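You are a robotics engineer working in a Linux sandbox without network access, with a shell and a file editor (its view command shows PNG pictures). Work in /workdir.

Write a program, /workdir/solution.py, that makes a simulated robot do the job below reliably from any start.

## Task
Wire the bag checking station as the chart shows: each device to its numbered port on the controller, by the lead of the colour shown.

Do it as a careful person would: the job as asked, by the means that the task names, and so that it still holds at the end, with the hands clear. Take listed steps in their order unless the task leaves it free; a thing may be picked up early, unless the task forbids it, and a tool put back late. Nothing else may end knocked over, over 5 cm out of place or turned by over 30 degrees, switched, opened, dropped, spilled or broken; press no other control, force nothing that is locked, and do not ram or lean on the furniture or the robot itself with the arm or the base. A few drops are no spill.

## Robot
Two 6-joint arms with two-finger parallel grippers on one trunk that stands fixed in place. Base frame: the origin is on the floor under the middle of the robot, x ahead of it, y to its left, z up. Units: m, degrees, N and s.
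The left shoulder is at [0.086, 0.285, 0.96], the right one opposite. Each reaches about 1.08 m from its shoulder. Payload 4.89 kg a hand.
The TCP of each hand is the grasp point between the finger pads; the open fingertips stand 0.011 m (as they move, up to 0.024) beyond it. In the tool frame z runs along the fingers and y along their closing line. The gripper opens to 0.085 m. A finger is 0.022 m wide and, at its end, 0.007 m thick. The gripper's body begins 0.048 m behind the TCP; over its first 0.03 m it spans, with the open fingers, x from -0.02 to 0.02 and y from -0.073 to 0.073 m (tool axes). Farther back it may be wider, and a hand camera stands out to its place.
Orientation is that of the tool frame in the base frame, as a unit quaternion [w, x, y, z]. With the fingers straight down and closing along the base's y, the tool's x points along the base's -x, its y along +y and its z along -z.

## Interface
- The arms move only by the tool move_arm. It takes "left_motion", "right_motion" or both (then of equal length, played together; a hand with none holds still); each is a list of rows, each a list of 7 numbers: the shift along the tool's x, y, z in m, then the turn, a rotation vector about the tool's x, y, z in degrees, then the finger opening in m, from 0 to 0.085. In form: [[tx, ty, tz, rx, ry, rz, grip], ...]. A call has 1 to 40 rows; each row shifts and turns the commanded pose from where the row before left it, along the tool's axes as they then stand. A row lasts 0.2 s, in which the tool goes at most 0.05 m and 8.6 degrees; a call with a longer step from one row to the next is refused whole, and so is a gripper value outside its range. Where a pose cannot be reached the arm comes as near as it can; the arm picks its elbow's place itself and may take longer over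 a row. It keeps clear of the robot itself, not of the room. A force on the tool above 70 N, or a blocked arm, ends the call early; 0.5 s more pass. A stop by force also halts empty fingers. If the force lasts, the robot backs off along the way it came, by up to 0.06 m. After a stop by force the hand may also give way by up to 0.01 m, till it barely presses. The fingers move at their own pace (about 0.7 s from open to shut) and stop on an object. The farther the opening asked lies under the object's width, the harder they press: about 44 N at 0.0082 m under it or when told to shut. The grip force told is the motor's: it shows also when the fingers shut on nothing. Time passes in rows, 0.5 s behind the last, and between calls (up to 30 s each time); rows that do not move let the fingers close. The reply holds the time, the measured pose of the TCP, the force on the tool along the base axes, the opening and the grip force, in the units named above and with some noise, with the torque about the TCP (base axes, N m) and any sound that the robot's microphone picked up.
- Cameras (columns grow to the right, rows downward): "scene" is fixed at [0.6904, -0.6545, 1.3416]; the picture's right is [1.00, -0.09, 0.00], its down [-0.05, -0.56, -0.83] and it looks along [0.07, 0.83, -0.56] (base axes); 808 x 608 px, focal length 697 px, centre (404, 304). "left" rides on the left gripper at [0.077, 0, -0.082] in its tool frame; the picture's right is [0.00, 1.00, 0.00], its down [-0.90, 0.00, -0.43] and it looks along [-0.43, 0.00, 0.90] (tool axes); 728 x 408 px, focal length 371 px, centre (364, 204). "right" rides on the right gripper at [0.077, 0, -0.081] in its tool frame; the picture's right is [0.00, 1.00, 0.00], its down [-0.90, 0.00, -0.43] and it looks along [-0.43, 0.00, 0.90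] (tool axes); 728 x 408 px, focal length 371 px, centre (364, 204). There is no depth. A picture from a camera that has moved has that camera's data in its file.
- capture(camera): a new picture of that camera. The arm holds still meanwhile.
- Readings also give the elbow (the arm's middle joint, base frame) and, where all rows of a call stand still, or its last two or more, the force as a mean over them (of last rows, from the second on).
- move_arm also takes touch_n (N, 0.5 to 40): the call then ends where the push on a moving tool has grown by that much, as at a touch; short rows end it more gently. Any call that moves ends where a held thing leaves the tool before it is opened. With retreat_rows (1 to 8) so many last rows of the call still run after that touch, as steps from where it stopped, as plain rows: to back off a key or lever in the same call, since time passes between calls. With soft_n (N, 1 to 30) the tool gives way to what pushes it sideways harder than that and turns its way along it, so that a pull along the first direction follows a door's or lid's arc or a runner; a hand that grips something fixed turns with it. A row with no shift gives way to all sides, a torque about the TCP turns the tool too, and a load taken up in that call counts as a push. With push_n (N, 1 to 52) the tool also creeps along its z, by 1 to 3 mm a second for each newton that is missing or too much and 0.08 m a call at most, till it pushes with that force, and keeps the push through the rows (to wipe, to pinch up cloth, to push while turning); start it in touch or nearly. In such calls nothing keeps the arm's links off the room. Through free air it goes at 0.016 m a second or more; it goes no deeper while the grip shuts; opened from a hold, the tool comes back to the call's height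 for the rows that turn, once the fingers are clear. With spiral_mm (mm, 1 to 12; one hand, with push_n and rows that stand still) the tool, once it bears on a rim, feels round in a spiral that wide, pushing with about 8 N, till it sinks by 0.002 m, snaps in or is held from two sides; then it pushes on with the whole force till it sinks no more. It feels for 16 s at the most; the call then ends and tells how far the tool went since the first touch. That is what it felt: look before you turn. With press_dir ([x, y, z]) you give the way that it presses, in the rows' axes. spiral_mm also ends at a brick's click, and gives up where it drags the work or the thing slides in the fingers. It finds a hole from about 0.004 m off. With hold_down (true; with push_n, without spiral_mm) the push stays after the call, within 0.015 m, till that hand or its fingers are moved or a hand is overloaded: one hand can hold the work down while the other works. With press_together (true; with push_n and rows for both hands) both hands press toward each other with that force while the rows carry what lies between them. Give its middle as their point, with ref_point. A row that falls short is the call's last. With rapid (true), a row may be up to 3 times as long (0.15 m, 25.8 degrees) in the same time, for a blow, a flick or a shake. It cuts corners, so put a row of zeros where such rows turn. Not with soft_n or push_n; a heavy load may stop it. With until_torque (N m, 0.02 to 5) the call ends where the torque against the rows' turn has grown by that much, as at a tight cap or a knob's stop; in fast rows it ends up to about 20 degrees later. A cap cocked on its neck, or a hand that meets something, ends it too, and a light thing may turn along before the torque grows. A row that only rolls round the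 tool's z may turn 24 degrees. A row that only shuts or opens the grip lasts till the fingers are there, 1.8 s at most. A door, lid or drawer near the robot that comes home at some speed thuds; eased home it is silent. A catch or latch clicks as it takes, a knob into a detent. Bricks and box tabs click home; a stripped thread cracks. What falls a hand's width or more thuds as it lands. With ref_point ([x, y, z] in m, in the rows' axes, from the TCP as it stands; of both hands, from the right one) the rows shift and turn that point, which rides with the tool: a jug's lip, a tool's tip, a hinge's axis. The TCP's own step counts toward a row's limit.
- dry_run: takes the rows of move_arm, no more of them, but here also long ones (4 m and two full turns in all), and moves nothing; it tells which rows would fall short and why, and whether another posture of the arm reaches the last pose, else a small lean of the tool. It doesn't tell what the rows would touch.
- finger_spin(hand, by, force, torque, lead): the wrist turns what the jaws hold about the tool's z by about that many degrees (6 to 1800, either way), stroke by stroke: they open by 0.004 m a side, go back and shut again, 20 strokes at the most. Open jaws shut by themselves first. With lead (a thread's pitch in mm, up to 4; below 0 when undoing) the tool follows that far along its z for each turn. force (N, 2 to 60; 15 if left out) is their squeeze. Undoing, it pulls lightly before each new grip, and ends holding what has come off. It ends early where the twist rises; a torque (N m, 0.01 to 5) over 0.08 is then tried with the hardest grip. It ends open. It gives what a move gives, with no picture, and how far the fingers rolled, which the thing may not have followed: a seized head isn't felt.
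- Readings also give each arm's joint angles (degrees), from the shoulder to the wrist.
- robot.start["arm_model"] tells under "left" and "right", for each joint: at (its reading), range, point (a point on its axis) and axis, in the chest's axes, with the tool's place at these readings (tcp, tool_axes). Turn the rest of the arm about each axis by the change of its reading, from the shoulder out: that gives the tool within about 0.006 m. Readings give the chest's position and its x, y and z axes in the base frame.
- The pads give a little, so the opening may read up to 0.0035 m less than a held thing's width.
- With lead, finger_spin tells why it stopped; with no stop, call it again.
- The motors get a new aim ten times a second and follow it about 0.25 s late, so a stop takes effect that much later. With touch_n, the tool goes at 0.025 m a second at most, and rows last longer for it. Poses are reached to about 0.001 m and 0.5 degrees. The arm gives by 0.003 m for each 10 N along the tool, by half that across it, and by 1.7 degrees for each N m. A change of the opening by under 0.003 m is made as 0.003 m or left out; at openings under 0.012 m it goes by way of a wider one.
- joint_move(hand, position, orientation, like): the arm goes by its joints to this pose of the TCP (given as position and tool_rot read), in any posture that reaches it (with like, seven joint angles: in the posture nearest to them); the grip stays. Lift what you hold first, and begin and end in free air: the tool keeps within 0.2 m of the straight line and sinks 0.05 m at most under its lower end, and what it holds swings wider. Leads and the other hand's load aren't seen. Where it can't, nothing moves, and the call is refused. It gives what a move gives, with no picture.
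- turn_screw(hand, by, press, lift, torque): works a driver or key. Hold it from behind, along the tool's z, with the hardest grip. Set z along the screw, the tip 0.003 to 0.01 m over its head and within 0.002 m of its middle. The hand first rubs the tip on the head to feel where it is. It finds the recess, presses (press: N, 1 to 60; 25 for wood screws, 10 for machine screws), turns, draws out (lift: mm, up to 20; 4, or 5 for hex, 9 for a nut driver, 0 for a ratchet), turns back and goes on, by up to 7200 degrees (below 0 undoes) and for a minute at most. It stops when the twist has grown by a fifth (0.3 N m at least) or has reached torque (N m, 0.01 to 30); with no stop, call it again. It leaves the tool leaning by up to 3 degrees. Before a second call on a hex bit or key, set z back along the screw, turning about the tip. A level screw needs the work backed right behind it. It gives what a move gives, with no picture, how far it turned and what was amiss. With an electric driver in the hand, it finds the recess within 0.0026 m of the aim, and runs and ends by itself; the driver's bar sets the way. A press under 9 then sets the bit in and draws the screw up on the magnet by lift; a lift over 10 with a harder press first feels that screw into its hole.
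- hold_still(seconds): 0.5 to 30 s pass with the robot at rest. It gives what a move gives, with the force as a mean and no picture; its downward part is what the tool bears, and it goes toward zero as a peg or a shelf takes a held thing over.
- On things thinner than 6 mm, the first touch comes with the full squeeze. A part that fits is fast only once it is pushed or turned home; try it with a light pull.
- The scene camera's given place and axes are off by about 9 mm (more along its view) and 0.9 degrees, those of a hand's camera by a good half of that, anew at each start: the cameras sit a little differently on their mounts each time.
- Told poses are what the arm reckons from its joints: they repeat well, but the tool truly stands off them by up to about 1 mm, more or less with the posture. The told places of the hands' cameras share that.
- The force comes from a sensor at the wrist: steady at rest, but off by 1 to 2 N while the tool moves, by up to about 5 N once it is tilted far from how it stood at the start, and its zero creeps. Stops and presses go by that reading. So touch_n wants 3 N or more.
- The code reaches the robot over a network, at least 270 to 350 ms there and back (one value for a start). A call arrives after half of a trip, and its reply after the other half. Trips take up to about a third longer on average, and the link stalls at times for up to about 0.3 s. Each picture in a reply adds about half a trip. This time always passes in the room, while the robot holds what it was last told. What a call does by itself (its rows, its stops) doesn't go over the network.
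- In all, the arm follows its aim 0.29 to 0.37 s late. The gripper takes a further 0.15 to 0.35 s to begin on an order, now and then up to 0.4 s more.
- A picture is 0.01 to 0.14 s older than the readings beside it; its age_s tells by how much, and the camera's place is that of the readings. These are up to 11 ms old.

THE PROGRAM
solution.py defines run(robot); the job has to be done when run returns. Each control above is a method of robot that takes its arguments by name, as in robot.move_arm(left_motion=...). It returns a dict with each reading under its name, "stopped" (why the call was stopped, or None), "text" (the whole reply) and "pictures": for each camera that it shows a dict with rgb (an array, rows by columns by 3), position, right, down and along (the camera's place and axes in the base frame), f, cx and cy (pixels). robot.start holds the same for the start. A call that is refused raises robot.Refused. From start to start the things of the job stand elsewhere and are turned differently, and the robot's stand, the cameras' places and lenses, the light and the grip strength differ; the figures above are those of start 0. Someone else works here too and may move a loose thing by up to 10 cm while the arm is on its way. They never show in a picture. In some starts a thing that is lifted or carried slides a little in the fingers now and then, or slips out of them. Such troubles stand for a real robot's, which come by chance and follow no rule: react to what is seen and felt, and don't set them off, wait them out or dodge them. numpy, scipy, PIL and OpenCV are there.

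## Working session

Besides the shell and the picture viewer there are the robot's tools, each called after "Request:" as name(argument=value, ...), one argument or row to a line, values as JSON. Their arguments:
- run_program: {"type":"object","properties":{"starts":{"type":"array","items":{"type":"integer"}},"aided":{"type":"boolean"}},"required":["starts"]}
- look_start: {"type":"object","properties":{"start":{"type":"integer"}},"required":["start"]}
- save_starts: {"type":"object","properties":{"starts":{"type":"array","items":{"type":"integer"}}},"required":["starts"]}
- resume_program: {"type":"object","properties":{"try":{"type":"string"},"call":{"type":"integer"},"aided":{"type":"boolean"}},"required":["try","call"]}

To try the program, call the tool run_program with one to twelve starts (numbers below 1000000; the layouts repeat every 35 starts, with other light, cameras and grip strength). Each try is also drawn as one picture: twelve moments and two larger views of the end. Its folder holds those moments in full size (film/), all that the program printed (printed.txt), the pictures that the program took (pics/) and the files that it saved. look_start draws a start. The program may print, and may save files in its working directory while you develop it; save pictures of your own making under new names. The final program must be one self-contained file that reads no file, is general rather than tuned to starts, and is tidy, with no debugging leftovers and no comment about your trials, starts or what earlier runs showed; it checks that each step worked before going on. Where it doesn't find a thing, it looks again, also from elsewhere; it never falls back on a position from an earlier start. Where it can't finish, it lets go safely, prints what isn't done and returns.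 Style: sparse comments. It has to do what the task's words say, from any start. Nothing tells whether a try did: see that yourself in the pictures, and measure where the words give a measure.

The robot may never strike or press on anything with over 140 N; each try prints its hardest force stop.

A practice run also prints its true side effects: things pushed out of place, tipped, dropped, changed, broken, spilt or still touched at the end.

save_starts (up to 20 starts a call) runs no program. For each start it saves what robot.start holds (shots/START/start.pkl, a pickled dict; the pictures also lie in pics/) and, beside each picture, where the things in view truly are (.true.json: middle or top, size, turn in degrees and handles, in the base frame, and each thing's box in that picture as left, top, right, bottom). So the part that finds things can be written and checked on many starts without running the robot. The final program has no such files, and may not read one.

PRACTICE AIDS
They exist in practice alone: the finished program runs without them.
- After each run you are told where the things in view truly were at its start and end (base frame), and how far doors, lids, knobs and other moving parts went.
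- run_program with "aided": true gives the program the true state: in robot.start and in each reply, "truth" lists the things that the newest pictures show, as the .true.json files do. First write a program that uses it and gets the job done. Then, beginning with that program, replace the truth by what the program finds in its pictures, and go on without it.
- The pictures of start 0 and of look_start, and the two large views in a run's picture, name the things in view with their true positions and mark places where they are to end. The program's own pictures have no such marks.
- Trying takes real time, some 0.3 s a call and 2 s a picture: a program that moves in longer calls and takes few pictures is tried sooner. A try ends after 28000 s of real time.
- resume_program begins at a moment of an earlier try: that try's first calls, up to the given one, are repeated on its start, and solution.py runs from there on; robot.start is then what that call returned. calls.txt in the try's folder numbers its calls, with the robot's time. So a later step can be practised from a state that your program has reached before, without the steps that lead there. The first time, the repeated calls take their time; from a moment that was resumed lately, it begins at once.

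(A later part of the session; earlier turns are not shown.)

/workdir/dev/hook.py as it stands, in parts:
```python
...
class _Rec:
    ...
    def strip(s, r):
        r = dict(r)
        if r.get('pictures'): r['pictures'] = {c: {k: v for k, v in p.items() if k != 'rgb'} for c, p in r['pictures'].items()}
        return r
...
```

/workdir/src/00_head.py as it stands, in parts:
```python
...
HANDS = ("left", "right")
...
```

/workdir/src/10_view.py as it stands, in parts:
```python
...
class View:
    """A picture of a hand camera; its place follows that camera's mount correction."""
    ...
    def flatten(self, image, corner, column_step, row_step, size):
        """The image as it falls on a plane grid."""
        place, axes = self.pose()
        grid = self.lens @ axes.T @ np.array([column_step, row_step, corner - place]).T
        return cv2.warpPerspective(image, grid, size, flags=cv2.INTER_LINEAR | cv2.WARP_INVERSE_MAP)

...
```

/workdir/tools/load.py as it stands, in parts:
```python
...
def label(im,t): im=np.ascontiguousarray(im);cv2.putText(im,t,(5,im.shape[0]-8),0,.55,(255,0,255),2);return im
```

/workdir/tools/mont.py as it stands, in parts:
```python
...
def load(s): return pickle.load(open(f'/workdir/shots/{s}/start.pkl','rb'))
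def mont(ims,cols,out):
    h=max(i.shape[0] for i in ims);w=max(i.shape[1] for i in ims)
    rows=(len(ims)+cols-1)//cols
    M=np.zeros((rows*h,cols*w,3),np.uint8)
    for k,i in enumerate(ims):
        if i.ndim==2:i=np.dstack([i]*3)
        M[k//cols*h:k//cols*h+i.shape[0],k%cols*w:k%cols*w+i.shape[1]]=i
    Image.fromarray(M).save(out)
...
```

```bash
cd /workdir; cat tools/t_wall.py tools/t_plan.py tools/mont.py; ls runs/014_start0; cat runs/014_start0/trace.txt | cut -c1-220; cat runs/014_start0/printed.txt | tail -20; python -c "
import pickle
s=pickle.load(open('shots/0/start.pkl','rb'));print(s['arm_model']['left']); print([k for k in s])"
```

```text
exec(open('/workdir/tools/load.py').read())
R=Run('014_start6');M=R.start['arm_model']['left']
def fk(q):
    T=np.eye(4);out=[]
    for a,at,p,ax in zip(q,M['at'],M['point'],M['axis']):
        p=np.array(p);out.append(((T@np.r_[p,1])[:3]+[0,0,.96],T[:3,:3]@ax))
        if np.linalg.norm(ax)>0:
            r=Rotation.from_rotvec(np.array(ax)*np.radians(a-at)).as_matrix();S=np.eye(4);S[:3,:3]=r;S[:3,3]=p-r@p;T=T@S
    return out
for i in (87,92,94,103,110):
    r=R.log[i][2];o=fk(r['left_joint angles']);print(i,r['left_position'],r['left_joint angles'],'elbow',o[3][0],'w1',o[4][0],'w2',o[5][0],'w3',o[6][0])
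print(R.log[103][2]['text'][:400])
ims=[]
for s in (0,2,3,6,7,9):
    V,F=calibrated(s);v=V['left','pairA']
    im=np.ascontiguousarray(v.flatten(v.rgb,np.array([1.25,.9,.74]),np.array([0,-.001,0]),np.array([-.001,0,0]),(550,600)))
    for y in (.6,.65,.7,.75): cv2.line(im,(int((.9-y)*1e3),300),(int((.9-y)*1e3),330),(255,0,0),1)
    ims.append(label(im,str(s)))
mont(ims,3,'/workdir/view/a.png')
exec(open('/workdir/tools/load.py').read())
ims=[]
for a in sys.argv[1:]:
    run,n,col=a.split(':');R=Run(run).setup();vs=R.before(int(n));h=vs[0].hand;b=R.benches[h];t0=time.time()
    im=top(vs[0])
    p=min(find_plugs(vs,col,SH[col],b.table,b.front),key=lambda p:b.front.gap(p.place))
    dplug(im,p,(255,255,255));g=plan_grasp(b,vs,p)
    if g: dgrasp(im,g,(0,0,0) if g.crowding<=20 else (255,0,255))
    c=trace_cord(vs,p,b.table);cv2.polylines(im,[px(c)],False,(0,255,255),1)
    C=list(cord_grasps(b,vs,p,c))
    D=plan_drags(b,vs,p)
    print(a,g and g.crowding,len(c),len(D),[(round(l,3),int(g.crowding),round(g.heading),round(g.tilt)) for g,l in C[:12]],round(time.time()-t0,1))
    if D: pin,lift,end,land=D[0];dgrasp(im,pin,(255,255,0));dgrasp(im,end,(255,128,0));dplug(im,land,(255,128,0));cv2.line(im,tuple(px(pin.point)),tuple(px(end.point)),(255,128,0),1)
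    ims+=[label(crop(im,h),a),crop(top(vs[1]),h)]
mont(ims,2,'/workdir/view/a.png')
import sys,pickle,numpy as np,cv2
from PIL import Image
def load(s): return pickle.load(open(f'/workdir/shots/{s}/start.pkl','rb'))
def mont(ims,cols,out):
    h=max(i.shape[0] for i in ims);w=max(i.shape[1] for i in ims)
    rows=(len(ims)+cols-1)//cols
    M=np.zeros((rows*h,cols*w,3),np.uint8)
    for k,i in enumerate(ims):
        if i.ndim==2:i=np.dstack([i]*3)
        M[k//cols*h:k//cols*h+i.shape[0],k%cols*w:k%cols*w+i.shape[1]]=i
    Image.fromarray(M).save(out)
if __name__=='__main__':
    cam=sys.argv[1];ss=[int(a) for a in sys.argv[4:]]
    ims=[]
    for s in ss:
        im=load(s)['pictures'][cam]['rgb'].copy()
        cv2.putText(im,str(s),(5,25),0,0.9,(255,0,255),2);ims.append(im)
    mont(ims,int(sys.argv[2]),sys.argv[3])
calls.txt
film
film.png
log.pkl
pics
printed.txt
solution.py
state.pkl
trace.txt
 32   feel  -> True [0.7351 0.0717 0.7641] F[-0.4, -0.3, 2.7]
 33   touch_table  -> None 0.7531123308889616
 42   feel  -> True [0.736  0.0653 0.752 ] F[-0.3, -1.0, 1.6]
 43   touch_table  -> None 0.7410123308889616
 43 LEADS [(np.int64(1), 'blue', 'P(0.1842,0.7764) P(0.3142,0.7761)'), (np.int64(2), 'yellow', 'P(0.1341,0.7763) P(-0.2356,0.7779)'), (np.int64(3), 'red', 'P(0.0842,0.7763) P(0.4545,0.7759)'), (np.int64(4), 'green', 'P(0
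 43   find_plugs  -> b(0.6796,0.1561,0.7601 h-116 p1 r-5 f0.60) b(0.7202,0.1369,0.7600 h-114 p-4 r7 f0.42) 
 43   find_plugs  -> y(0.6958,0.0094,0.7480 h87 p1 r0 f0.56) y(0.6816,0.0165,0.7480 h79 p1 r0 f0.55) 
 43   find_plugs  -> r(0.8346,0.2280,0.7600 h-116 p3 r-0 f0.36) r(0.7920,0.2466,0.7600 h-112 p-9 r0 f0.32) 
 43   find_plugs  -> g(0.8217,0.0288,0.7479 h51 p-3 r-4 f0.88) g(0.8414,-0.0138,0.7479 h56 p1 r-6 f0.87) 
 43 STEP green
 49   find_plugs  -> g(0.8216,0.0289,0.7479 h50 p-4 r-4 f0.87) g(0.8412,-0.0138,0.7478 h56 p1 r-6 f0.85) 
 49   plan_grasp  -> G(0.838,-0.014 h56 t20 w0.028 c0) 
 49 PICK right g(0.8412,-0.0138,0.7478 h56 p1 r-6 f0.85) G(0.838,-0.014 h56 t20 w0.028 c0)
 51   look_again  -> g(0.8425,-0.0128,0.7475 h56 p-2 r0 f0.98) 
 51   plan_grasp  -> None 
 51   !! pick there is no room to take the plug
 51 LET_GO right
 52 STEP green
 58   find_plugs  -> g(0.8217,0.0288,0.7478 h51 p-2 r-3 f0.85) g(0.8412,-0.0139,0.7478 h55 p-0 r-4 f0.81) 
 58   plan_grasp  -> G(0.838,-0.014 h55 t20 w0.028 c0) 
 58 PICK right g(0.8412,-0.0139,0.7478 h55 p-0 r-4 f0.81) G(0.838,-0.014 h55 t20 w0.028 c0)
 60   look_again  -> g(0.8423,-0.0131,0.7474 h56 p-2 r0 f0.98) 
 60   plan_grasp  -> G(0.839,-0.013 h56 t20 w0.028 c0) 
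 62   feel  -> True [ 0.8345 -0.0192  0.7672] F[0.4, 0.1, 1.7]
 62   come_down  -> True -0.0001 
 64   grip right 0.0000 -> None (0.0161, 43.6)
 64 CARRY right g(0.8412,-0.0139,0.7478 h55 p-0 r-4 f0.81) [-0.0017, -0.0, 0.0228] P(-0.0954,0.7778)
 65 INSERT right g(0.8412,-0.0139,0.7478 h55 p-0 r-4 f0.81) [-0.0017, -0.0, 0.0228] P(-0.0954,0.7778)
 66   fit_held  -> g(0.8450,-0.0966,0.7754 h0 p1 r0 f0.98) 
 66   sight_port  -> [0.8854, -0.0954, 0.7778] 
 70   feel  -> False [ 0.8501 -0.0941  0.7998] F[-0.9, -0.5, 0.9]
 71   feel  -> False [ 0.8577 -0.0943  0.8005] F[-16.6, -4.0, 3.2]
 72   play {'touch_n': 38} [ 0.8615 -0.0943  0.8   ] [-13.1, -2.1, 2.3] snap 
 72   feel  -> False [ 0.8615 -0.0943  0.8   ] F[-13.1, -2.1, 2.3]
 73   grip right 0.0281 -> None (0.0276, 0.0)
 74 STEP green
 80   find_plugs  -> g(0.8091,0.0061,0.7479 h40 p-0 r-2 f0.88) 
 80   plan_grasp  -> G(0.808,0.005 h40 t20 w0.032 c0) 
 80 PICK right g(0.8091,0.0061,0.7479 h40 p-0 r-2 f0.88) G(0.808,0.005 h40 t20 w0.032 c0)
 82   look_again  -> g(0.8101,0.0066,0.7475 h40 p-3 r0 f0.98) 
 82   plan_grasp  -> G(0.809,0.005 h40 t20 w0.032 c0) 
 86   feel  -> True [8.038e-01 6.000e-04 7.668e-01] F[0.1, -0.4, 1.3]
 86   come_down  -> True -0.0002 
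 88   grip right 0.0000 -> None (0.0161, 43.7)
 88 CARRY right g(0.8091,0.0061,0.7479 h40 p-0 r-2 f0.88) [-0.0018, -0.0, 0.0223] P(0.0344,0.7764)
 89 INSERT right g(0.8091,0.0061,0.7479 h40 p-0 r-2 f0.88) [-0.0018, -0.0, 0.0223] P(0.0344,0.7764)
 90   fit_held  -> g(0.8422,0.0329,0.7748 h0 p1 r0 f0.89) 
 90   sight_port  -> [0.8855, 0.0344, 0.7764] 
 94   feel  -> False [0.8503 0.0359 0.798 ] F[-6.8, -1.5, 1.5]
 95   play {'touch_n': 38} [0.8615 0.0358 0.7996] [-13.9, -4.0, 5.6] snap 
 95   feel  -> False [0.8615 0.0358 0.7996] F[-13.9, -4.0, 5.6]
 96   grip right 0.0281 -> None (0.0276, 0.0)
 97 STEP red
104   find_plugs  -> r(0.8348,0.2281,0.7600 h-119 p12 r-0 f0.43) r(0.7921,0.2468,0.7600 h-112 p-8 r0 f0.35) 
104   plan_grasp  -> None 
104   plan_drags  ->  
104   !! step no way to free the plug was found
104 LET_GO left
104 STEP red
110   find_plugs  -> r(0.8348,0.2280,0.7600 h-114 p-3 r-0 f0.45) r(0.7932,0.2481,0.7600 h-119 p13 r-0 f0.41) 
110   plan_grasp  -> None 
110   plan_drags  ->  
110   !! step no way to free the plug was found
110 LET_GO left
110 STEP red
116   find_plugs  -> r(0.8345,0.2272,0.7600 h-111 p-8 r0 f0.43) r(0.7927,0.2469,0.7600 h-111 p-8 r0 f0.36) 
116   plan_grasp  -> None 
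116   plan_drags  ->  
116   !! step no way to free the plug was found
116 LET_GO left
116 STEP red
122   find_plugs  -> r(0.7927,0.2475,0.7600 h-114 p-2 r0 f0.46) r(0.8340,0.2269,0.7600 h-112 p-8 r0 f0.44) 
122   plan_grasp  -> None 
122   plan_drags  ->  
122   !! step no way to free the plug was found
122 LET_GO left
122 STEP red
128   find_plugs  -> r(0.8345,0.2280,0.7600 h-114 p-1 r-0 f0.47) r(0.7926,0.2476,0.7600 h-112 p-5 r-0 f0.43) 
128   plan_grasp  -> None 
128   plan_drags  ->  
128   !! step no way to free the plug was found
128 LET_GO left
128 STEP red
134   find_plugs  -> r(0.8352,0.2282,0.7600 h-118 p10 r-0 f0.40) r(0.7928,0.2477,0.7600 h-112 p-6 r-0 f0.38) 
134   plan_grasp  -> None 
134   plan_drags  ->  
134   !! step no way to free the plug was found
134 LET_GO left
134 STEP blue
140   find_plugs  -> b(0.6798,0.1560,0.7601 h-115 p3 r-3 f0.60) b(0.7204,0.1368,0.7600 h-114 p-4 r7 f0.50) 
140   plan_grasp  -> G(0.721,0.139 h-114 t20 w0.032 c0) 
140 PICK left b(0.7204,0.1368,0.7600 h-114 p-4 r7 f0.50) G(0.721,0.139 h-114 t20 w0.032 c0)
142   look_again  -> b(0.7223,0.1334,0.7599 h-115 p-3 r7 f0.45) 
142   plan_grasp  -> G(0.723,0.135 h-115 t20 w0.032 c0) 
144   feel  -> False [0.726  0.1406 0.7751] F[-1.2, -1.1, -0.2]
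144   come_down  -> False -0.0040 
145   grip left 0.0000 -> None (0.0161, 43.9)
145 CARRY left b(0.7204,0.1368,0.7600 h-114 p-4 r7 f0.50) [-0.0026, -0.0, 0.0171] P(0.3142,0.7761)
146 INSERT left b(0.7204,0.1368,0.7600 h-114 p-4 r7 f0.50) [-0.0026, -0.0, 0.0171] P(0.3142,0.7761)
147   !! fit_held the plug does not sit well in the fingers
147 LET_GO left
149   feel  -> False [0.7741 0.3153 0.7824] F[0.3, -1.3, 0.6]
150   grip left 0.0281 -> None (0.0276, 0.0)
151 STEP blue
157   find_plugs  -> b(0.6885,0.1901,0.7600 h-65 p2 r1 f0.60) b(0.7787,0.3113,0.7601 h-17 p3 r3 f0.26) 
157   plan_grasp  -> G(0.777,0.312 h-17 t20 w0.032 c0) 
157 PICK left b(0.7787,0.3113,0.7601 h-17 p3 r3 f0.26) G(0.777,0.312 h-17 t20 w0.032 c0)
159   look_again  -> b(0.7707,0.3155,0.7594 h-18 p-11 r-2 f0.67) 
159   !! pick the plug has moved
159 LET_GO left
160 STEP blue
166   find_plugs  -> b(0.6880,0.1907,0.7600 h-65 p11 r-3 f0.60) b(0.7787,0.3108,0.7601 h-17 p2 r2 f0.28) 
166   plan_grasp  -> G(0.777,0.311 h-17 t20 w0.032 c0) 
166 PICK left b(0.7787,0.3108,0.7601 h-17 p2 r2 f0.28) G(0.777,0.311 h-17 t20 w0.032 c0)
168   look_again  -> b(0.7705,0.3151,0.7595 h-15 p-12 r2 f0.84) 
168   !! pick the plug has moved
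168 LET_GO left
169 STEP blue
175   find_plugs  -> b(0.6880,0.1904,0.7600 h-65 p5 r-8 f0.59) b(0.7795,0.3111,0.7601 h-17 p5 r5 f0.25) 
175   plan_grasp  -> G(0.778,0.312 h-17 t20 w0.032 c0) 
175 PICK left b(0.7795,0.3111,0.7601 h-17 p5 r5 f0.25) G(0.778,0.312 h-17 t20 w0.032 c0)
177   look_again  -> b(0.7732,0.3142,0.7600 h-16 p5 r5 f0.67) 
177   plan_grasp  -> G(0.771,0.315 h-16 t20 w0.024 c24) 
180   feel  -> False [0.7653 0.3159 0.776 ] F[0.2, -1.0, 0.6]
180   come_down  -> False -0.0036 
181   play {} [0.7651 0.3158 0.7761] [-0.3, -0.1, 1.3] None d): the held thing left the tool; the commanded pose is now the 
181   grip left 0.0000 -> None (0.0, 32.0)
181   !! pick the fingers did not get the plug
181 LET_GO left
182   grip left 0.0120 -> None (0.012, 0.1)
183 STEP blue
189   find_plugs  -> b(0.6883,0.1907,0.7600 h-64 p12 r-4 f0.55) b(0.7840,0.3130,0.7601 h-20 p3 r5 f0.26) 
189   plan_grasp  -> G(0.782,0.314 h-20 t20 w0.032 c4) 
189 PICK left b(0.7840,0.3130,0.7601 h-20 p3 r5 f0.26) G(0.782,0.314 h-20 t20 w0.032 c4)
191   look_again  -> b(0.7784,0.3166,0.7600 h-20 p3 r6 f0.67) 
191   plan_grasp  -> G(0.777,0.317 h-20 t20 w0.024 c32) 
195   feel  -> False [0.7704 0.3189 0.7762] F[-0.5, -0.9, 0.7]
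195   come_down  -> False -0.0035 
196   grip left 0.0000 -> None (0.0, 33.5)
196   !! pick the fingers did not get the plug
196 LET_GO left
197   grip left 0.0120 -> None (0.012, 0.1)
198 STEP blue
204   find_plugs  -> b(0.6886,0.1900,0.7600 h-64 p3 r-3 f0.53) b(0.7891,0.3188,0.7601 h-22 p6 r5 f0.26) 
204   plan_grasp  -> G(0.787,0.320 h-22 t20 w0.032 c5) 
204 PICK left b(0.7891,0.3188,0.7601 h-22 p6 r5 f0.26) G(0.787,0.320 h-22 t20 w0.032 c5)
206   look_again  -> b(0.7838,0.3232,0.7600 h-21 p5 r4 f0.67) 
206   plan_grasp  -> G(0.782,0.324 h-21 t20 w0.024 c36) 
208   feel  -> False [0.776  0.3259 0.7767] F[-0.2, -0.8, 0.8]
208   come_down  -> False -0.0029 
209   play {} [0.776  0.3259 0.7763] [-0.3, -1.1, 0.5] None d): the held thing left the tool; the commanded pose is now the 
209   grip left 0.0000 -> None (0.0, 32.0)
209   !! pick the fingers did not get the plug
209 LET_GO left
210   grip left 0.0120 -> None (0.012, 0.0)
211 STEP yellow
218   find_plugs  -> y(0.7024,0.0333,0.7480 h67 p-2 r0 f0.73) y(0.6790,0.0166,0.7480 h61 p0 r-0 f0.70) 
218   plan_grasp  -> G(0.703,0.031 h67 t20 w0.022 c404) 
218   plan_drags  -> G(0.672,-0.050 h70 t0 w0.016 c5) 0.0260 G(0.720,0.113 h-85 t0 w0.016 c0.0) y(0.7264,0.0585,0.7446 h20 p0 r0 f0.00) 
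218 DRAG right y(0.7024,0.0333,0.7480 h67 p-2 r0 f0.73) G(0.672,-0.050 h70 t0 w0.016 c5) 0.0260
220   cord_offset  -> [0.0009, -0.0003, -0.0] 
223   feel  -> True [ 0.6726 -0.0499  0.7651] F[-0.1, -0.2, 0.9]
223   come_down  -> True -0.0005 
224   grip right 0.0000 -> None (0.0031, 44.3)
226   grip right 0.0151 -> None (0.0151, 0.4)
227 STEP yellow
233   find_plugs  -> y(0.8178,0.1292,0.7480 h-14 p-8 r-0 f0.87) y(0.7321,0.1660,0.7480 h13 p-6 r-0 f0.61) 
233   plan_grasp  -> G(0.816,0.130 h-14 t20 w0.030 c0) 
233 PICK right y(0.8178,0.1292,0.7480 h-14 p-8 r-0 f0.87) G(0.816,0.130 h-14 t20 w0.030 c0)
235   look_again  -> y(0.8179,0.1298,0.7476 h-19 p-2 r-0 f0.97) 
235   plan_grasp  -> G(0.816,0.130 h-19 t20 w0.030 c0) 
239   feel  -> True [0.8091 0.1322 0.7669] F[-0.6, -0.8, 1.1]
239   come_down  -> True -0.0002 
241   grip right 0.0000 -> None (0.0135, 43.7)
241 CARRY right y(0.8178,0.1292,0.7480 h-14 p-8 r-0 f0.87) [-0.0015, 0.0, 0.0223] P(-0.2356,0.7779)
243 INSERT right y(0.8178,0.1292,0.7480 h-14 p-8 r-0 f0.87) [-0.0015, 0.0, 0.0223] P(-0.2356,0.7779)
244   fit_held  -> y(0.8462,-0.2365,0.7764 h0 p2 r0 f0.92) 
244   sight_port  -> [0.8852, -0.2356, 0.7779] 
248   feel  -> False [ 0.8547 -0.234   0.8002] F[-4.1, 1.3, 0.7]
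249   play {'touch_n': 38} [ 0.8617 -0.2338  0.8002] [-9.8, -0.4, 1.9] snap 
249   feel  -> False [ 0.8617 -0.2338  0.8002] F[-9.8, -0.4, 1.9]
250   grip right 0.0255 -> None (0.0255, 0.0)
251 STEP yellow
257   find_plugs  -> y(0.7309,0.1719,0.7479 h59 p-7 r-0 f0.90) 
257   plan_grasp  -> G(0.730,0.170 h59 t20 w0.030 c0) 
257 PICK right y(0.7309,0.1719,0.7479 h59 p-7 r-0 f0.90) G(0.730,0.170 h59 t20 w0.030 c0)
259   look_again  -> y(0.7315,0.1720,0.7476 h59 p-2 r0 f0.98) 
259   plan_grasp  -> G(0.730,0.170 h59 t20 w0.030 c0) 
262   feel  -> True [0.7258 0.1624 0.7737] F[0.5, -0.8, 1.4]
262   come_down  -> True 0.0065 
262   !! pick the fingers came down on something
262 LET_GO right
263 STEP yellow
269   find_plugs  -> y(0.7309,0.1719,0.7479 h59 p-5 r-0 f0.88) 
269   plan_grasp  -> G(0.730,0.170 h59 t20 w0.030 c0) 
269 PICK right y(0.7309,0.1719,0.7479 h59 p-5 r-0 f0.88) G(0.730,0.170 h59 t20 w0.030 c0)
271   look_again  -> y(0.7315,0.1721,0.7476 h59 p-2 r0 f0.98) 
271   plan_grasp  -> G(0.730,0.170 h59 t20 w0.030 c0) 
275   feel  -> True [0.7271 0.1637 0.768 ] F[0.3, -1.1, 1.3]
275   come_down  -> True 0.0008 
277   grip right 0.0000 -> None (0.014, 43.7)
277 CARRY right y(0.7309,0.1719,0.7479 h59 p-5 r-0 f0.88) [-0.0029, -0.0, 0.0229] P(0.1341,0.7763)
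278 INSERT right y(0.7309,0.1719,0.7479 h59 p-5 r-0 f0.88) [-0.0029, -0.0, 0.0229] P(0.1341,0.7763)
279   fit_held  -> y(0.8497,0.1330,0.7729 h0 p4 r0 f0.86) 
279   sight_port  -> [0.8856, 0.1341, 0.7763] 
283   feel  -> False [0.8518 0.1355 0.8015] F[-1.9, -1.3, 0.1]
284   feel  -> False [0.8561 0.1354 0.8017] F[-12.1, -3.0, 1.7]
285   feel  -> False [0.859  0.1354 0.8014] F[-14.2, -3.1, 0.8]
286   play {'touch_n': 38} [0.8609 0.1356 0.8014] [-17.2, -4.2, 1.9] snap 
286   feel  -> False [0.8609 0.1356 0.8014] F[-17.2, -4.2, 1.9]
287   grip right 0.0260 -> None (0.0265, 0.1)
288 LET_GO left
289 LET_GO right
290 END t 556.0 cpu 19.1
green lead: there is no room to take the plug
red lead: no way to free the plug was found
red lead: no way to free the plug was found
red lead: no way to free the plug was found
red lead: no way to free the plug was found
red lead: no way to free the plug was found
red lead: no way to free the plug was found
blue lead: the plug does not sit well in the fingers
blue lead: the plug has moved
blue lead: the plug has moved
blue lead: the fingers did not get the plug
blue lead: the fingers did not get the plug
blue lead: the fingers did not get the plug
yellow lead: the fingers came down on something
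Not done: the blue lead
Not done: the red lead
{'at': [-10.97, 14.14, 0.0, 92.53, 106.67, 89.98, -10.99], 'range': [[-170.0, 170.0], [-95.0, 112.0], [0.0, 0.0], [2.0, 164.0], [-66.0, 273.0], [-170.0, 170.0], [-175.0, 175.0]], 'point': [[0.06, 0.42, 0.0], [0.0863, 0.2845, 0.0], [0.0863, 0.2845, 0.0], [0.1633, 0.4329, 0.4121], [0.5319, 0.5043, 0.2996], [0.5561, 0.3797, 0.2996], [0.6543, 0.3986, 0.1996]], 'axis': [[0.0, 0.0, -1.0], [-0.1903, 0.9817, 0.0], [0.0, 0.0, 0.0], [-0.1903, 0.9817, 0.0], [0.1903, -0.9817, 0.0], [0.9817, 0.1903, -0.0002], [0.0001, 0.0004, 1.0]], 'slides': [False, False, False, False, False, False, False], 'tcp': [0.6543, 0.3986, 0.0576], 'tool_axes': [[-1.0, 0.0004, 0.0001], [0.0004, 1.0, -0.0004], [-0.0001, -0.0004, -1.0]]}
['stopped', 'text', 't', 'left_position', 'left_tool_rot', 'left_wrist_force', 'left_ft_torque', 'left_gripper_width', 'left_gripper_force', 'left_joint angles', 'left_elbow', 'right_position', 'right_tool_rot', 'right_wrist_force', 'right_ft_torque', 'right_gripper_width', 'right_gripper_force', 'right_joint angles', 'right_elbow', 'chest position', 'chest axes', 'pictures', 'arm_model']
```

View /workdir/start0/pics/000_scene.png

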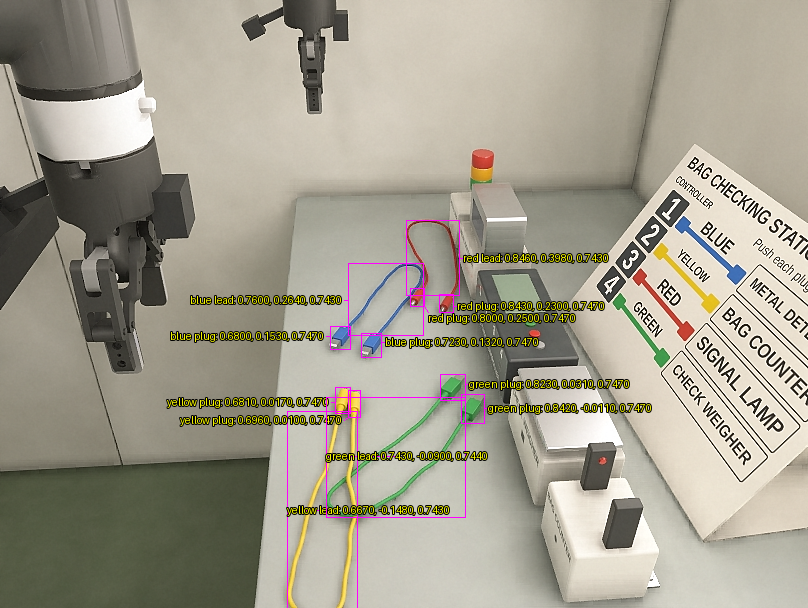

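```bash
cd /workdir; cat > tools/t_top.py <<'E'
exec(open('/workdir/tools/load.py').read())
ims=[]
for s in map(int,sys.argv[1:]):
    st=pickle.load(open(f'/workdir/shots/{s}/start.pkl','rb'));M={h:np.zeros(6) for h in HANDS+('scene',)}
    v=View(st['pictures']['scene'],'scene',M,None,0)
    im=np.ascontiguousarray(v.flatten(v.rgb,np.array([.92,.68,.743]),np.array([0,-.0016,0]),np.array([-.0016,0,0]),(640,230)))
    ims.append(label(im,str(s)))
mont(ims,3,'/workdir/view/a.png')
E
python tools/t_top.py $(seq 0 17); cp view/a.png view/b.png; python tools/t_top.py $(seq 18 34)
```

```text
(no output)
```

View /workdir/view/b.png

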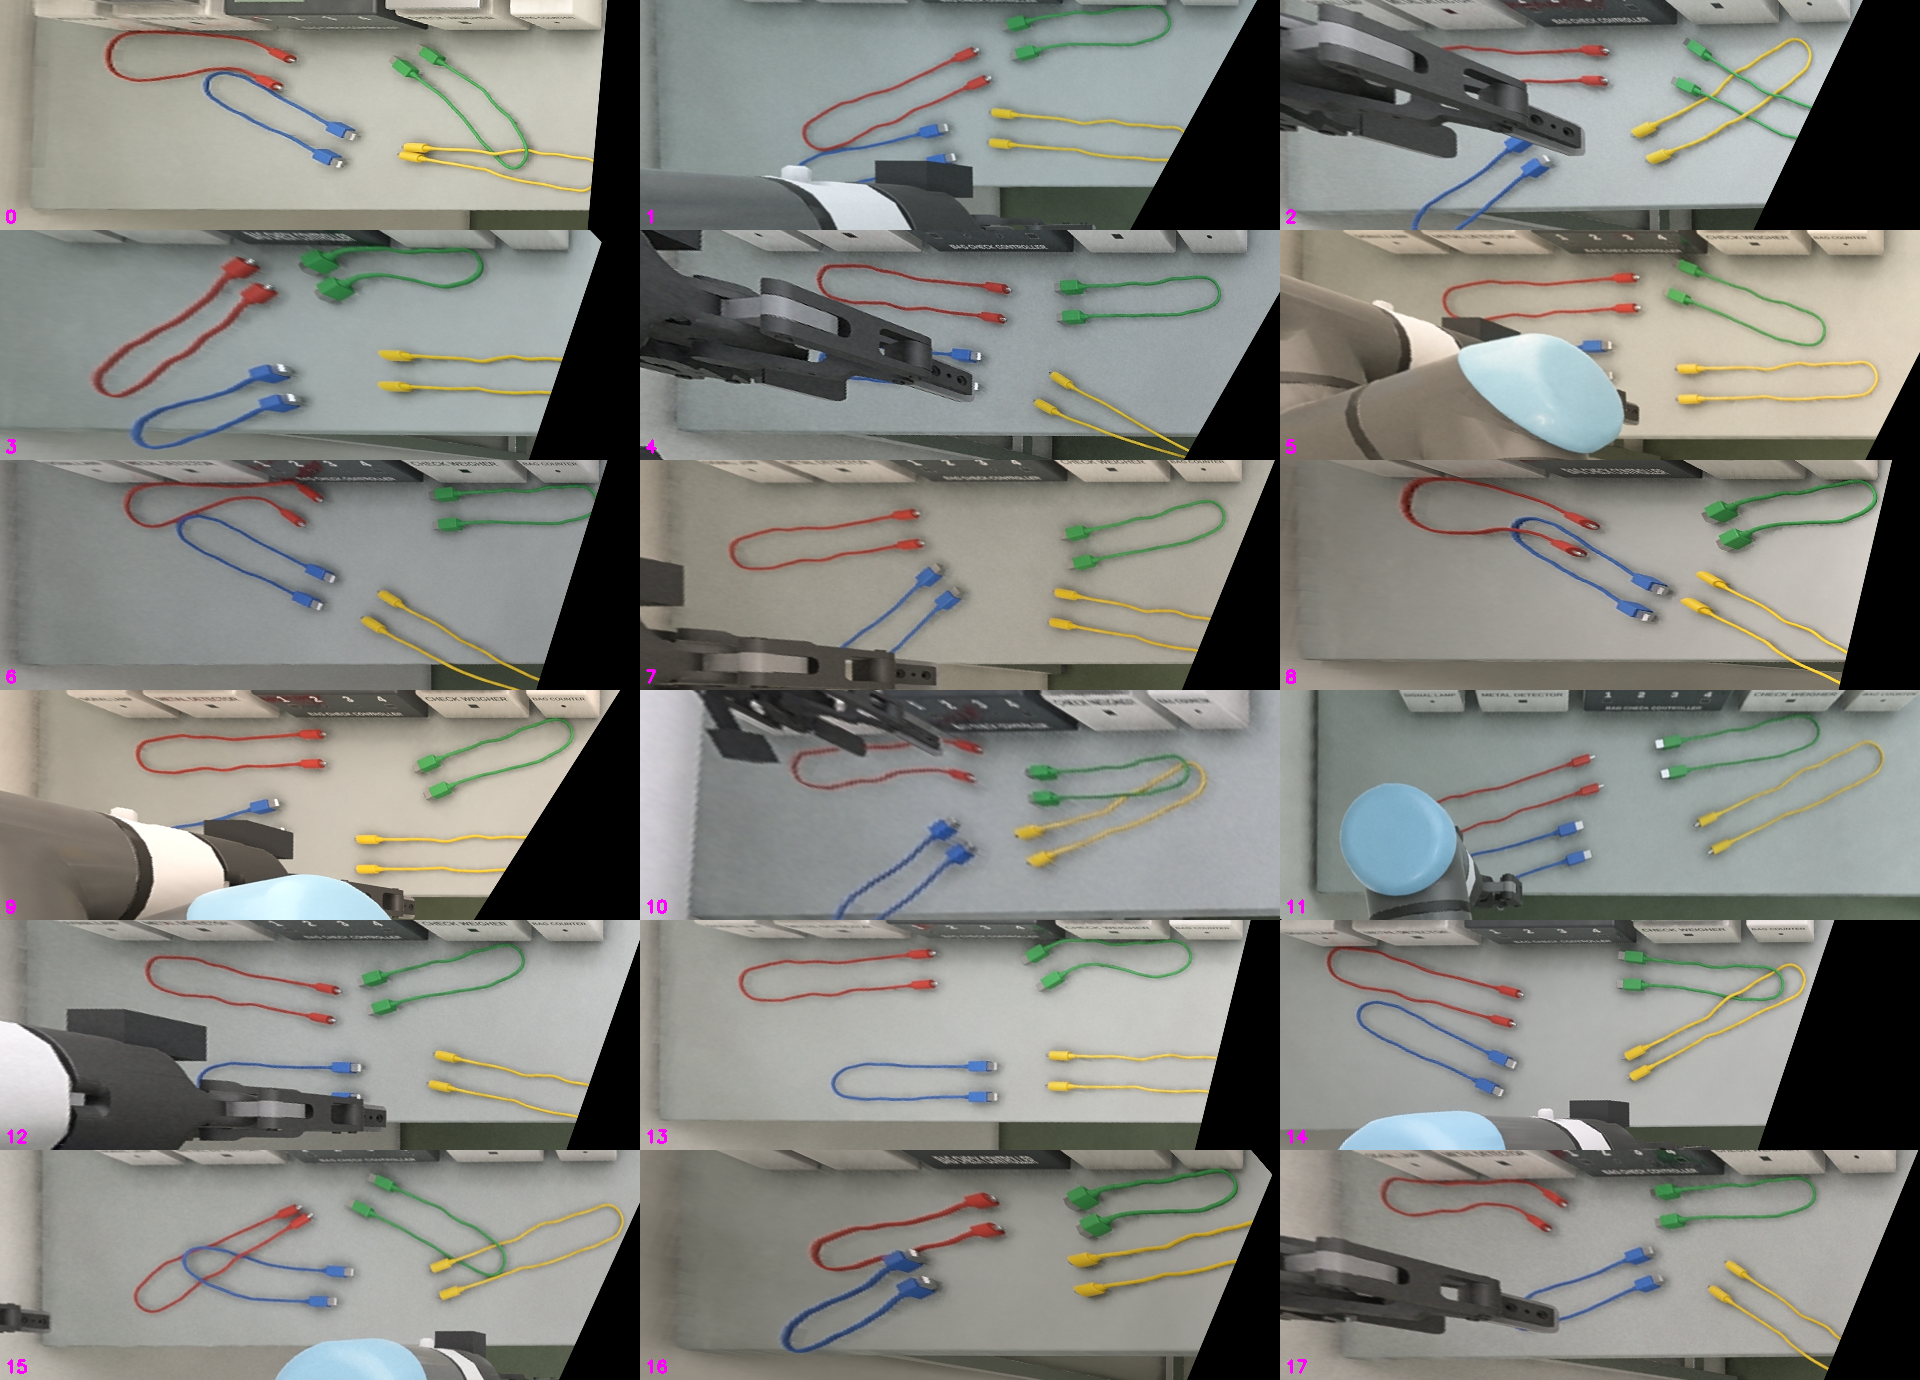

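View /workdir/view/a.png

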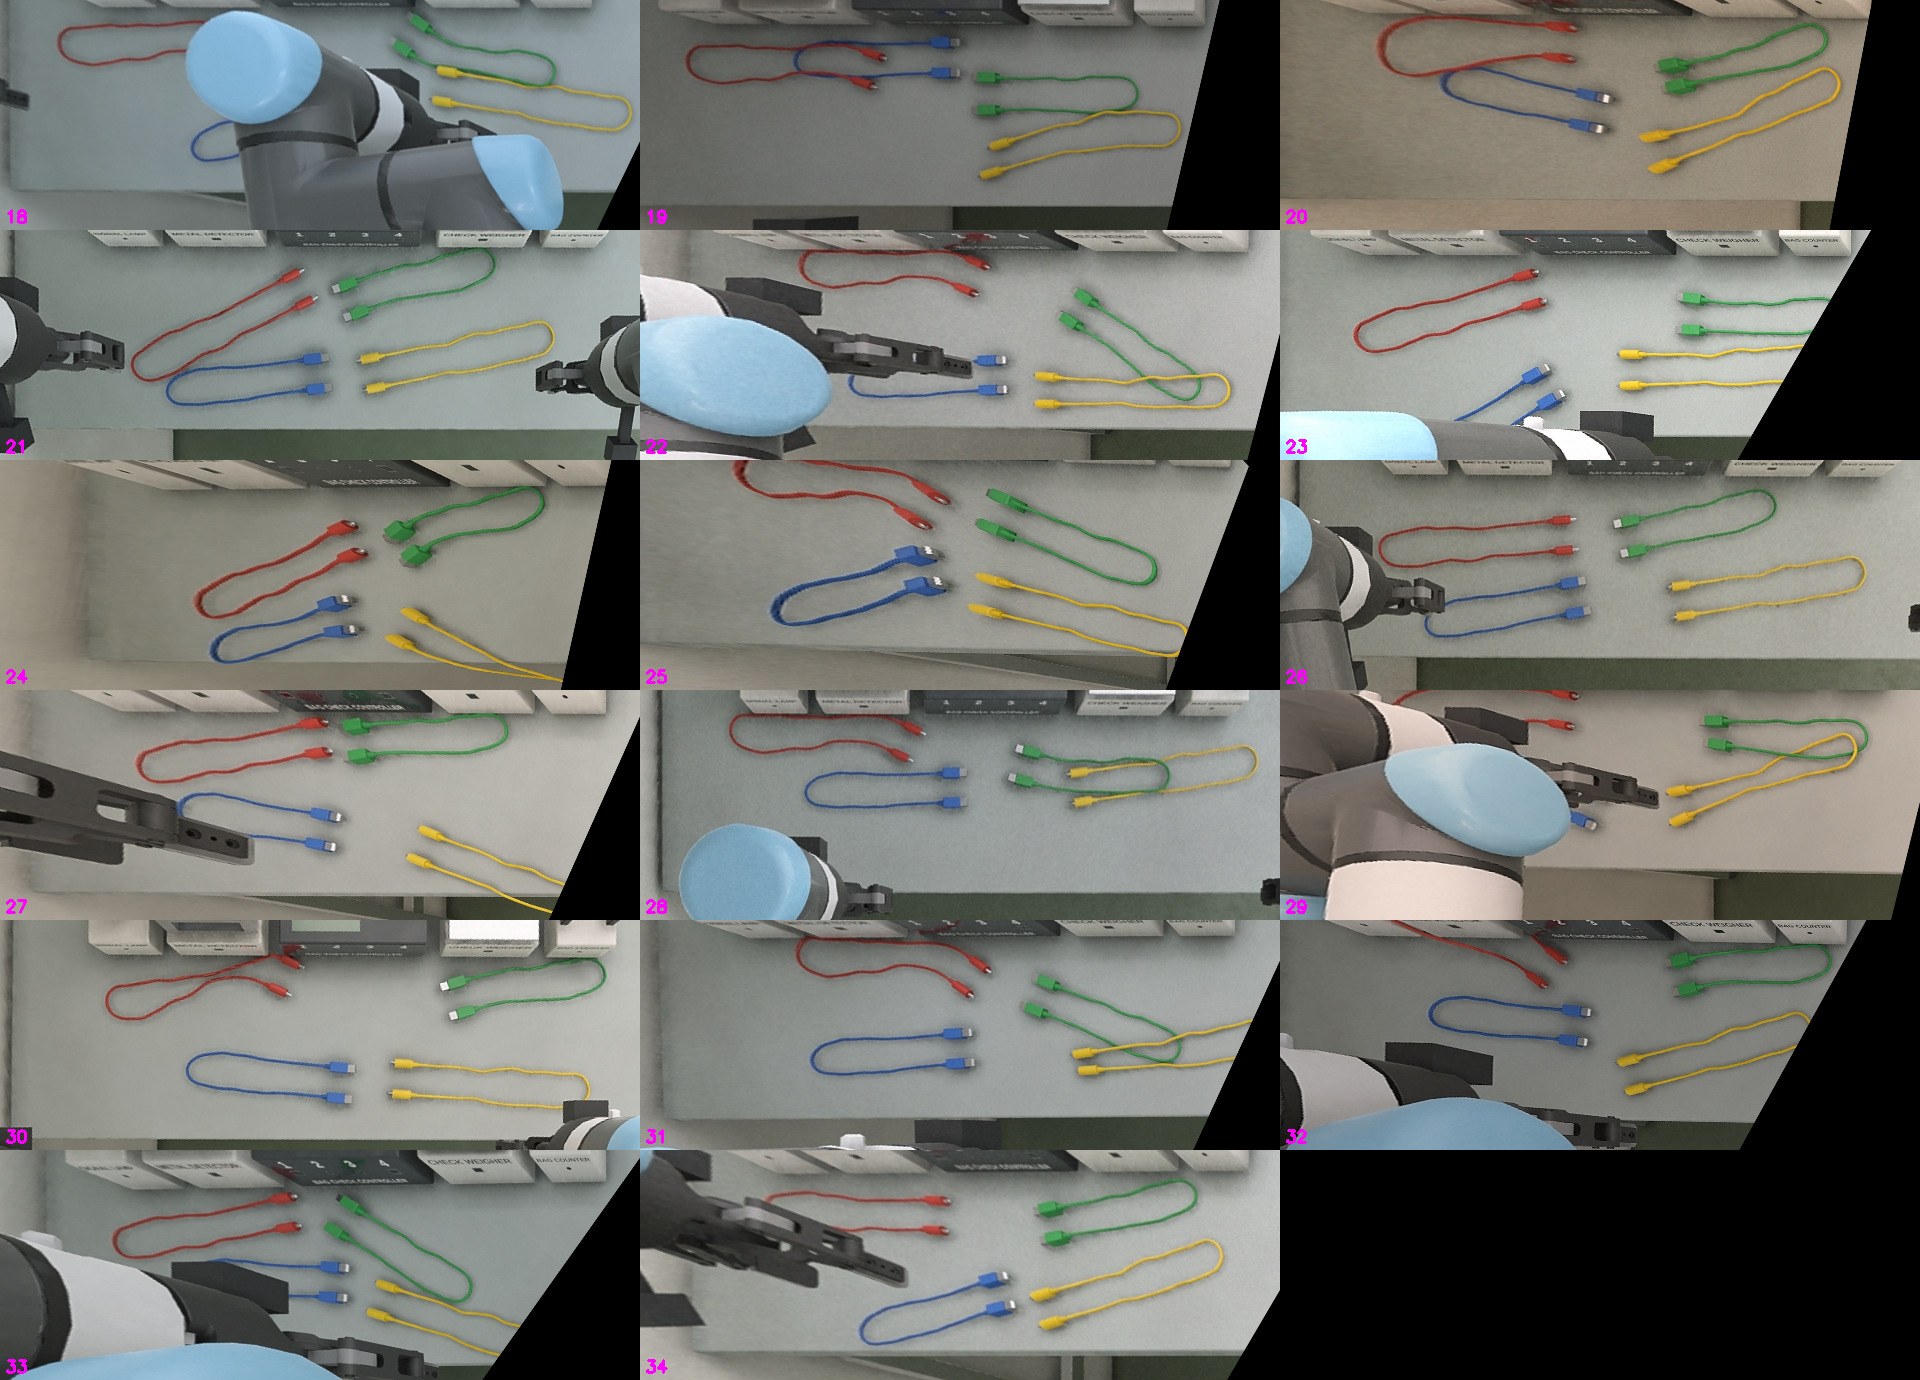

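```bash
cd /workdir; cat > tools/t_ins.py <<'E'
import re,sys,glob
for run in sys.argv[1:]:
  for f in sorted(glob.glob(f'/workdir/runs/{run}*/trace.txt')):
    L=open(f).read().split('\n');hand=None;grip=None
    for i,l in enumerate(L):
        if 'INSERT' in l: hand=l.split()[2]
        if 'grip' in l and ' 0.0000' in l: grip=l.split('(')[-1].strip(')')
        if 'sight_port' in l:
            fit=re.search(r'(\w)\(([-.\d]+),([-.\d]+),([-.\d]+) h(\S+) p(\S+) r\S+ f([.\d]+)',L[i-1]);port=eval(l.split('->')[1]);out=[]
            for m in L[i+1:i+12]:
                if 'feel' in m:
                    p=[float(x) for x in re.search(r'\[(.*?)\]',m).group(1).split()];out.append(m.split('F')[-1].strip()+f'y{(p[1]-port[1])*1e3:+.1f}')
                elif 'snap' in m: out.append('SNAP')
                elif 'play' not in m: break
            print(f.split('/')[-2],hand,grip,fit and (fit.group(1),'p'+fit.group(6),fit.group(7)),' '.join(out))
E
python tools/t_ins.py 011 014
```

```text
011_start1 left  52   grip left 0.0000 -> None 0.0141 ('r', 'p-0', '0.87') [-1.5, -2.1, -0.4]y-1.2
011_start1 left  52   grip left 0.0000 -> None 0.0141 ('r', 'p4', '0.88') [-0.6, -1.3, -0.2]y-2.0 SNAP
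011_start1 left  80   grip left 0.0000 -> None 0.0141 ('r', 'p3', '0.93') [-1.3, -1.1, -0.8]y-0.3 SNAP
011_start1 left 100   grip left 0.0000 -> None 0.016 ('b', 'p-2', '0.52') [-1.4, -1.3, -0.1]y-1.1 SNAP
011_start1 left 118   grip left 0.0000 -> None 0.016 ('b', 'p2', '0.94') [-0.6, -0.2, 1.2]y-1.1 SNAP
011_start1 right 164   grip right 0.0000 -> None 0.0141 ('y', 'p2', '0.96') [-0.6, 1.1, -0.6]y+0.0 SNAP
011_start1 right 184   grip right 0.0000 -> None 0.0137 ('y', 'p2', '0.97') [-0.5, -1.1, 0.0]y-0.1
011_start1 right 184   grip right 0.0000 -> None 0.0137 ('y', 'p-1', '0.98') [-0.7, -0.5, -0.2]y-0.2
011_start1 right 184   grip right 0.0000 -> None 0.0137 ('y', 'p-2', '0.98') [-0.7, -0.2, -0.2]y+0.4
011_start1 right 233   grip right 0.0000 -> None 0.0141 ('y', 'p3', '0.96') [-0.7, -0.4, 1.4]y-0.6
011_start1 right 233   grip right 0.0000 -> None 0.0141 ('y', 'p1', '0.97') [-0.8, -0.2, -0.1]y-0.2
011_start1 right 233   grip right 0.0000 -> None 0.0141 ('y', 'p1', '0.98') [-0.6, 0.3, 0.3]y-0.7
011_start6 left  74   grip left 0.0000 -> None 0.0161 ('b', 'p1', '0.96') [-0.6, -1.5, -0.7]y+0.2 SNAP
011_start6 left  95   grip left 0.0000 -> None 0.0161 ('b', 'p1', '0.96') [-0.6, -1.2, -0.4]y+0.5
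011_start6 left  95   grip left 0.0000 -> None 0.0161 ('b', 'p-3', '0.95') [-0.4, -0.7, 0.2]y+0.0
011_start6 left  95   grip left 0.0000 -> None 0.0161 ('b', 'p-5', '0.96') 
011_start6 left 125   grip left 0.0000 -> None 0.0161 ('b', 'p1', '0.95') [-0.5, -0.4, -0.3]y+0.2
011_start6 left 125   grip left 0.0000 -> None 0.0161 ('b', 'p-3', '0.95') [-0.6, -1.0, -0.1]y+0.3
011_start6 left 125   grip left 0.0000 -> None 0.0161 ('b', 'p-5', '0.95') 
011_start6 left 156   grip left 0.0000 -> None 0.0161 ('b', 'p1', '0.95') [-0.6, -0.5, -0.2]y+0.3
011_start6 left 156   grip left 0.0000 -> None 0.0161 ('b', 'p-3', '0.96') [-0.8, -0.2, 0.5]y-0.1
011_start6 left 156   grip left 0.0000 -> None 0.0161 ('b', 'p0', '0.96') [0.1, -0.7, 0.1]y+0.6
011_start6 left 190   grip left 0.0000 -> None 0.0161 ('b', 'p1', '0.96') [-0.5, -0.4, -0.3]y+0.3 SNAP
011_start6 right 233   grip right 0.0000 -> None 0.0136 ('y', 'p4', '0.84') [-0.2, -0.6, -0.5]y+2.0
011_start6 right 233   grip right 0.0000 -> None 0.0136 ('y', 'p-5', '0.81') [-0.2, 0.0, -1.8]y+2.5
011_start6 right 233   grip right 0.0000 -> None 0.0136 ('y', 'p-6', '0.82') 
011_start6 right 263   grip right 0.0000 -> None 0.0139 ('y', 'p1', '0.83') [0.7, 0.2, -0.6]y+1.1 SNAP
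011_start6 right 282   grip right 0.0000 -> None 0.0139 ('y', 'p2', '0.82') [-0.3, -0.1, -0.4]y+1.9
011_start6 right 282   grip right 0.0000 -> None 0.0139 ('y', 'p3', '0.81') [0.6, 0.3, -0.8]y+1.6
011_start6 right 282   grip right 0.0000 -> None 0.0139 ('y', 'p1', '0.81') [0.6, -0.1, -0.4]y+0.2
011_start6 right 320   grip right 0.0000 -> None 0.0139 ('y', 'p2', '0.82') [1.0, -0.4, -0.5]y+1.8 SNAP
011_start9 left  74   grip left 0.0000 -> None 0.016 ('b', 'p1', '0.89') [-0.3, -0.8, -0.6]y+0.2
011_start9 left  74   grip left 0.0000 -> None 0.016 ('b', 'p-1', '0.85') [-0.9, 0.0, 0.3]y-0.3
011_start9 left  74   grip left 0.0000 -> None 0.016 ('b', 'p-7', '0.84') 
011_start9 left 104   grip left 0.0000 -> None 0.016 ('b', 'p9', '0.85') [-1.0, -0.4, 0.5]y+0.3 SNAP
011_start9 left 123   grip left 0.0000 -> None 0.016 ('b', 'p0', '0.91') [-0.3, 0.6, -0.4]y-0.1
011_start9 left 123   grip left 0.0000 -> None 0.016 ('b', 'p-2', '0.93') [-0.7, -1.4, -0.8]y+0.1
011_start9 left 123   grip left 0.0000 -> None 0.016 ('b', 'p-4', '0.90') [-0.9, 0.2, 0.0]y+0.0
011_start9 left 171   grip left 0.0000 -> None 0.016 ('b', 'p1', '0.90') [-0.3, -1.4, -0.8]y+0.0 SNAP
011_start9 right 215   grip right 0.0000 -> None 0.0141 ('y', 'p2', '0.95') [-1.9, -0.7, 0.3]y-0.4 SNAP
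011_start9 right 233   grip right 0.0000 -> None 0.0141 ('y', 'p2', '0.93') [-1.9, -1.2, 0.1]y-0.1
011_start9 right 233   grip right 0.0000 -> None 0.0141 ('y', 'p-1', '0.93') [-1.7, -0.8, 0.6]y+0.2 SNAP
014_start0 right 0.0161, 43.6 ('g', 'p1', '0.98') [-0.9, -0.5, 0.9]y+1.3 [-16.6, -4.0, 3.2]y+1.1 SNAP [-13.1, -2.1, 2.3]y+1.1
014_start0 right 0.0161, 43.7 ('g', 'p1', '0.89') [-6.8, -1.5, 1.5]y+1.5 SNAP [-13.9, -4.0, 5.6]y+1.4
014_start0 right 0.0135, 43.7 ('y', 'p2', '0.92') [-4.1, 1.3, 0.7]y+1.6 SNAP [-9.8, -0.4, 1.9]y+1.8
014_start0 right 0.014, 43.7 ('y', 'p4', '0.86') [-1.9, -1.3, 0.1]y+1.4 [-12.1, -3.0, 1.7]y+1.3 [-14.2, -3.1, 0.8]y+1.3 SNAP [-17.2, -4.2, 1.9]y+1.5
014_start6 left 0.0161, 30.0 ('b', 'p1', '0.96') [-2.4, -0.5, -1.6]y+0.4 [-11.2, -0.3, 0.7]y+0.1 SNAP [-13.6, 0.2, 1.5]y+0.0
014_start6 left 0.0161, 29.8 ('b', 'p2', '0.96') [-1.0, -1.4, -0.6]y+0.7 [-15.9, 0.5, 1.2]y-0.2 SNAP [-12.2, 0.9, 0.4]y-0.1
014_start6 right 0.0139, 29.9 ('y', 'p1', '0.84') [-2.9, -1.0, 0.4]y+1.7 SNAP [-8.2, -1.3, 1.1]y+1.7
014_start6 right 0.0136, 29.3 ('y', 'p1', '0.80') [-4.5, -1.6, 0.4]y+1.7 [-26.1, -7.2, 1.4]y+2.0 [-19.1, -9.4, 1.2]y+0.2 [-23.2, -9.5, 1.4]y-0.1
014_start6 right 0.0136, 29.3 ('y', 'p8', '0.81') 
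014_start6 right 0.0139, 29.9 ('y', 'p2', '0.80') [-5.4, -2.8, 0.2]y+1.8 [-21.1, -5.7, 0.3]y+1.8 [-22.2, -6.3, 0.7]y+1.8 [-15.9, -8.4, 3.3]y+0.1
014_start6 right 0.0139, 29.9 ('y', 'p-0', '0.86') [-3.3, -4.3, 0.9]y+0.2 [-21.2, -10.6, 3.2]y+0.3 [-25.8, -9.1, 3.2]y+0.3 [-25.6, -9.0, 3.5]y+0.3
014_start6 right 0.0139, 29.9 ('y', 'p-1', '0.85') [-5.5, -0.8, 0.5]y+2.6 [-24.4, -4.3, 1.7]y+2.8 [-24.2, -4.7, 0.7]y+2.7 [-24.0, -3.5, 0.8]y+2.5
014_start6 right 0.0139, 30.4 ('y', 'p2', '0.80') [-4.5, -3.0, 0.5]y+1.7 SNAP [-8.2, -6.9, 1.1]y+0.0
```

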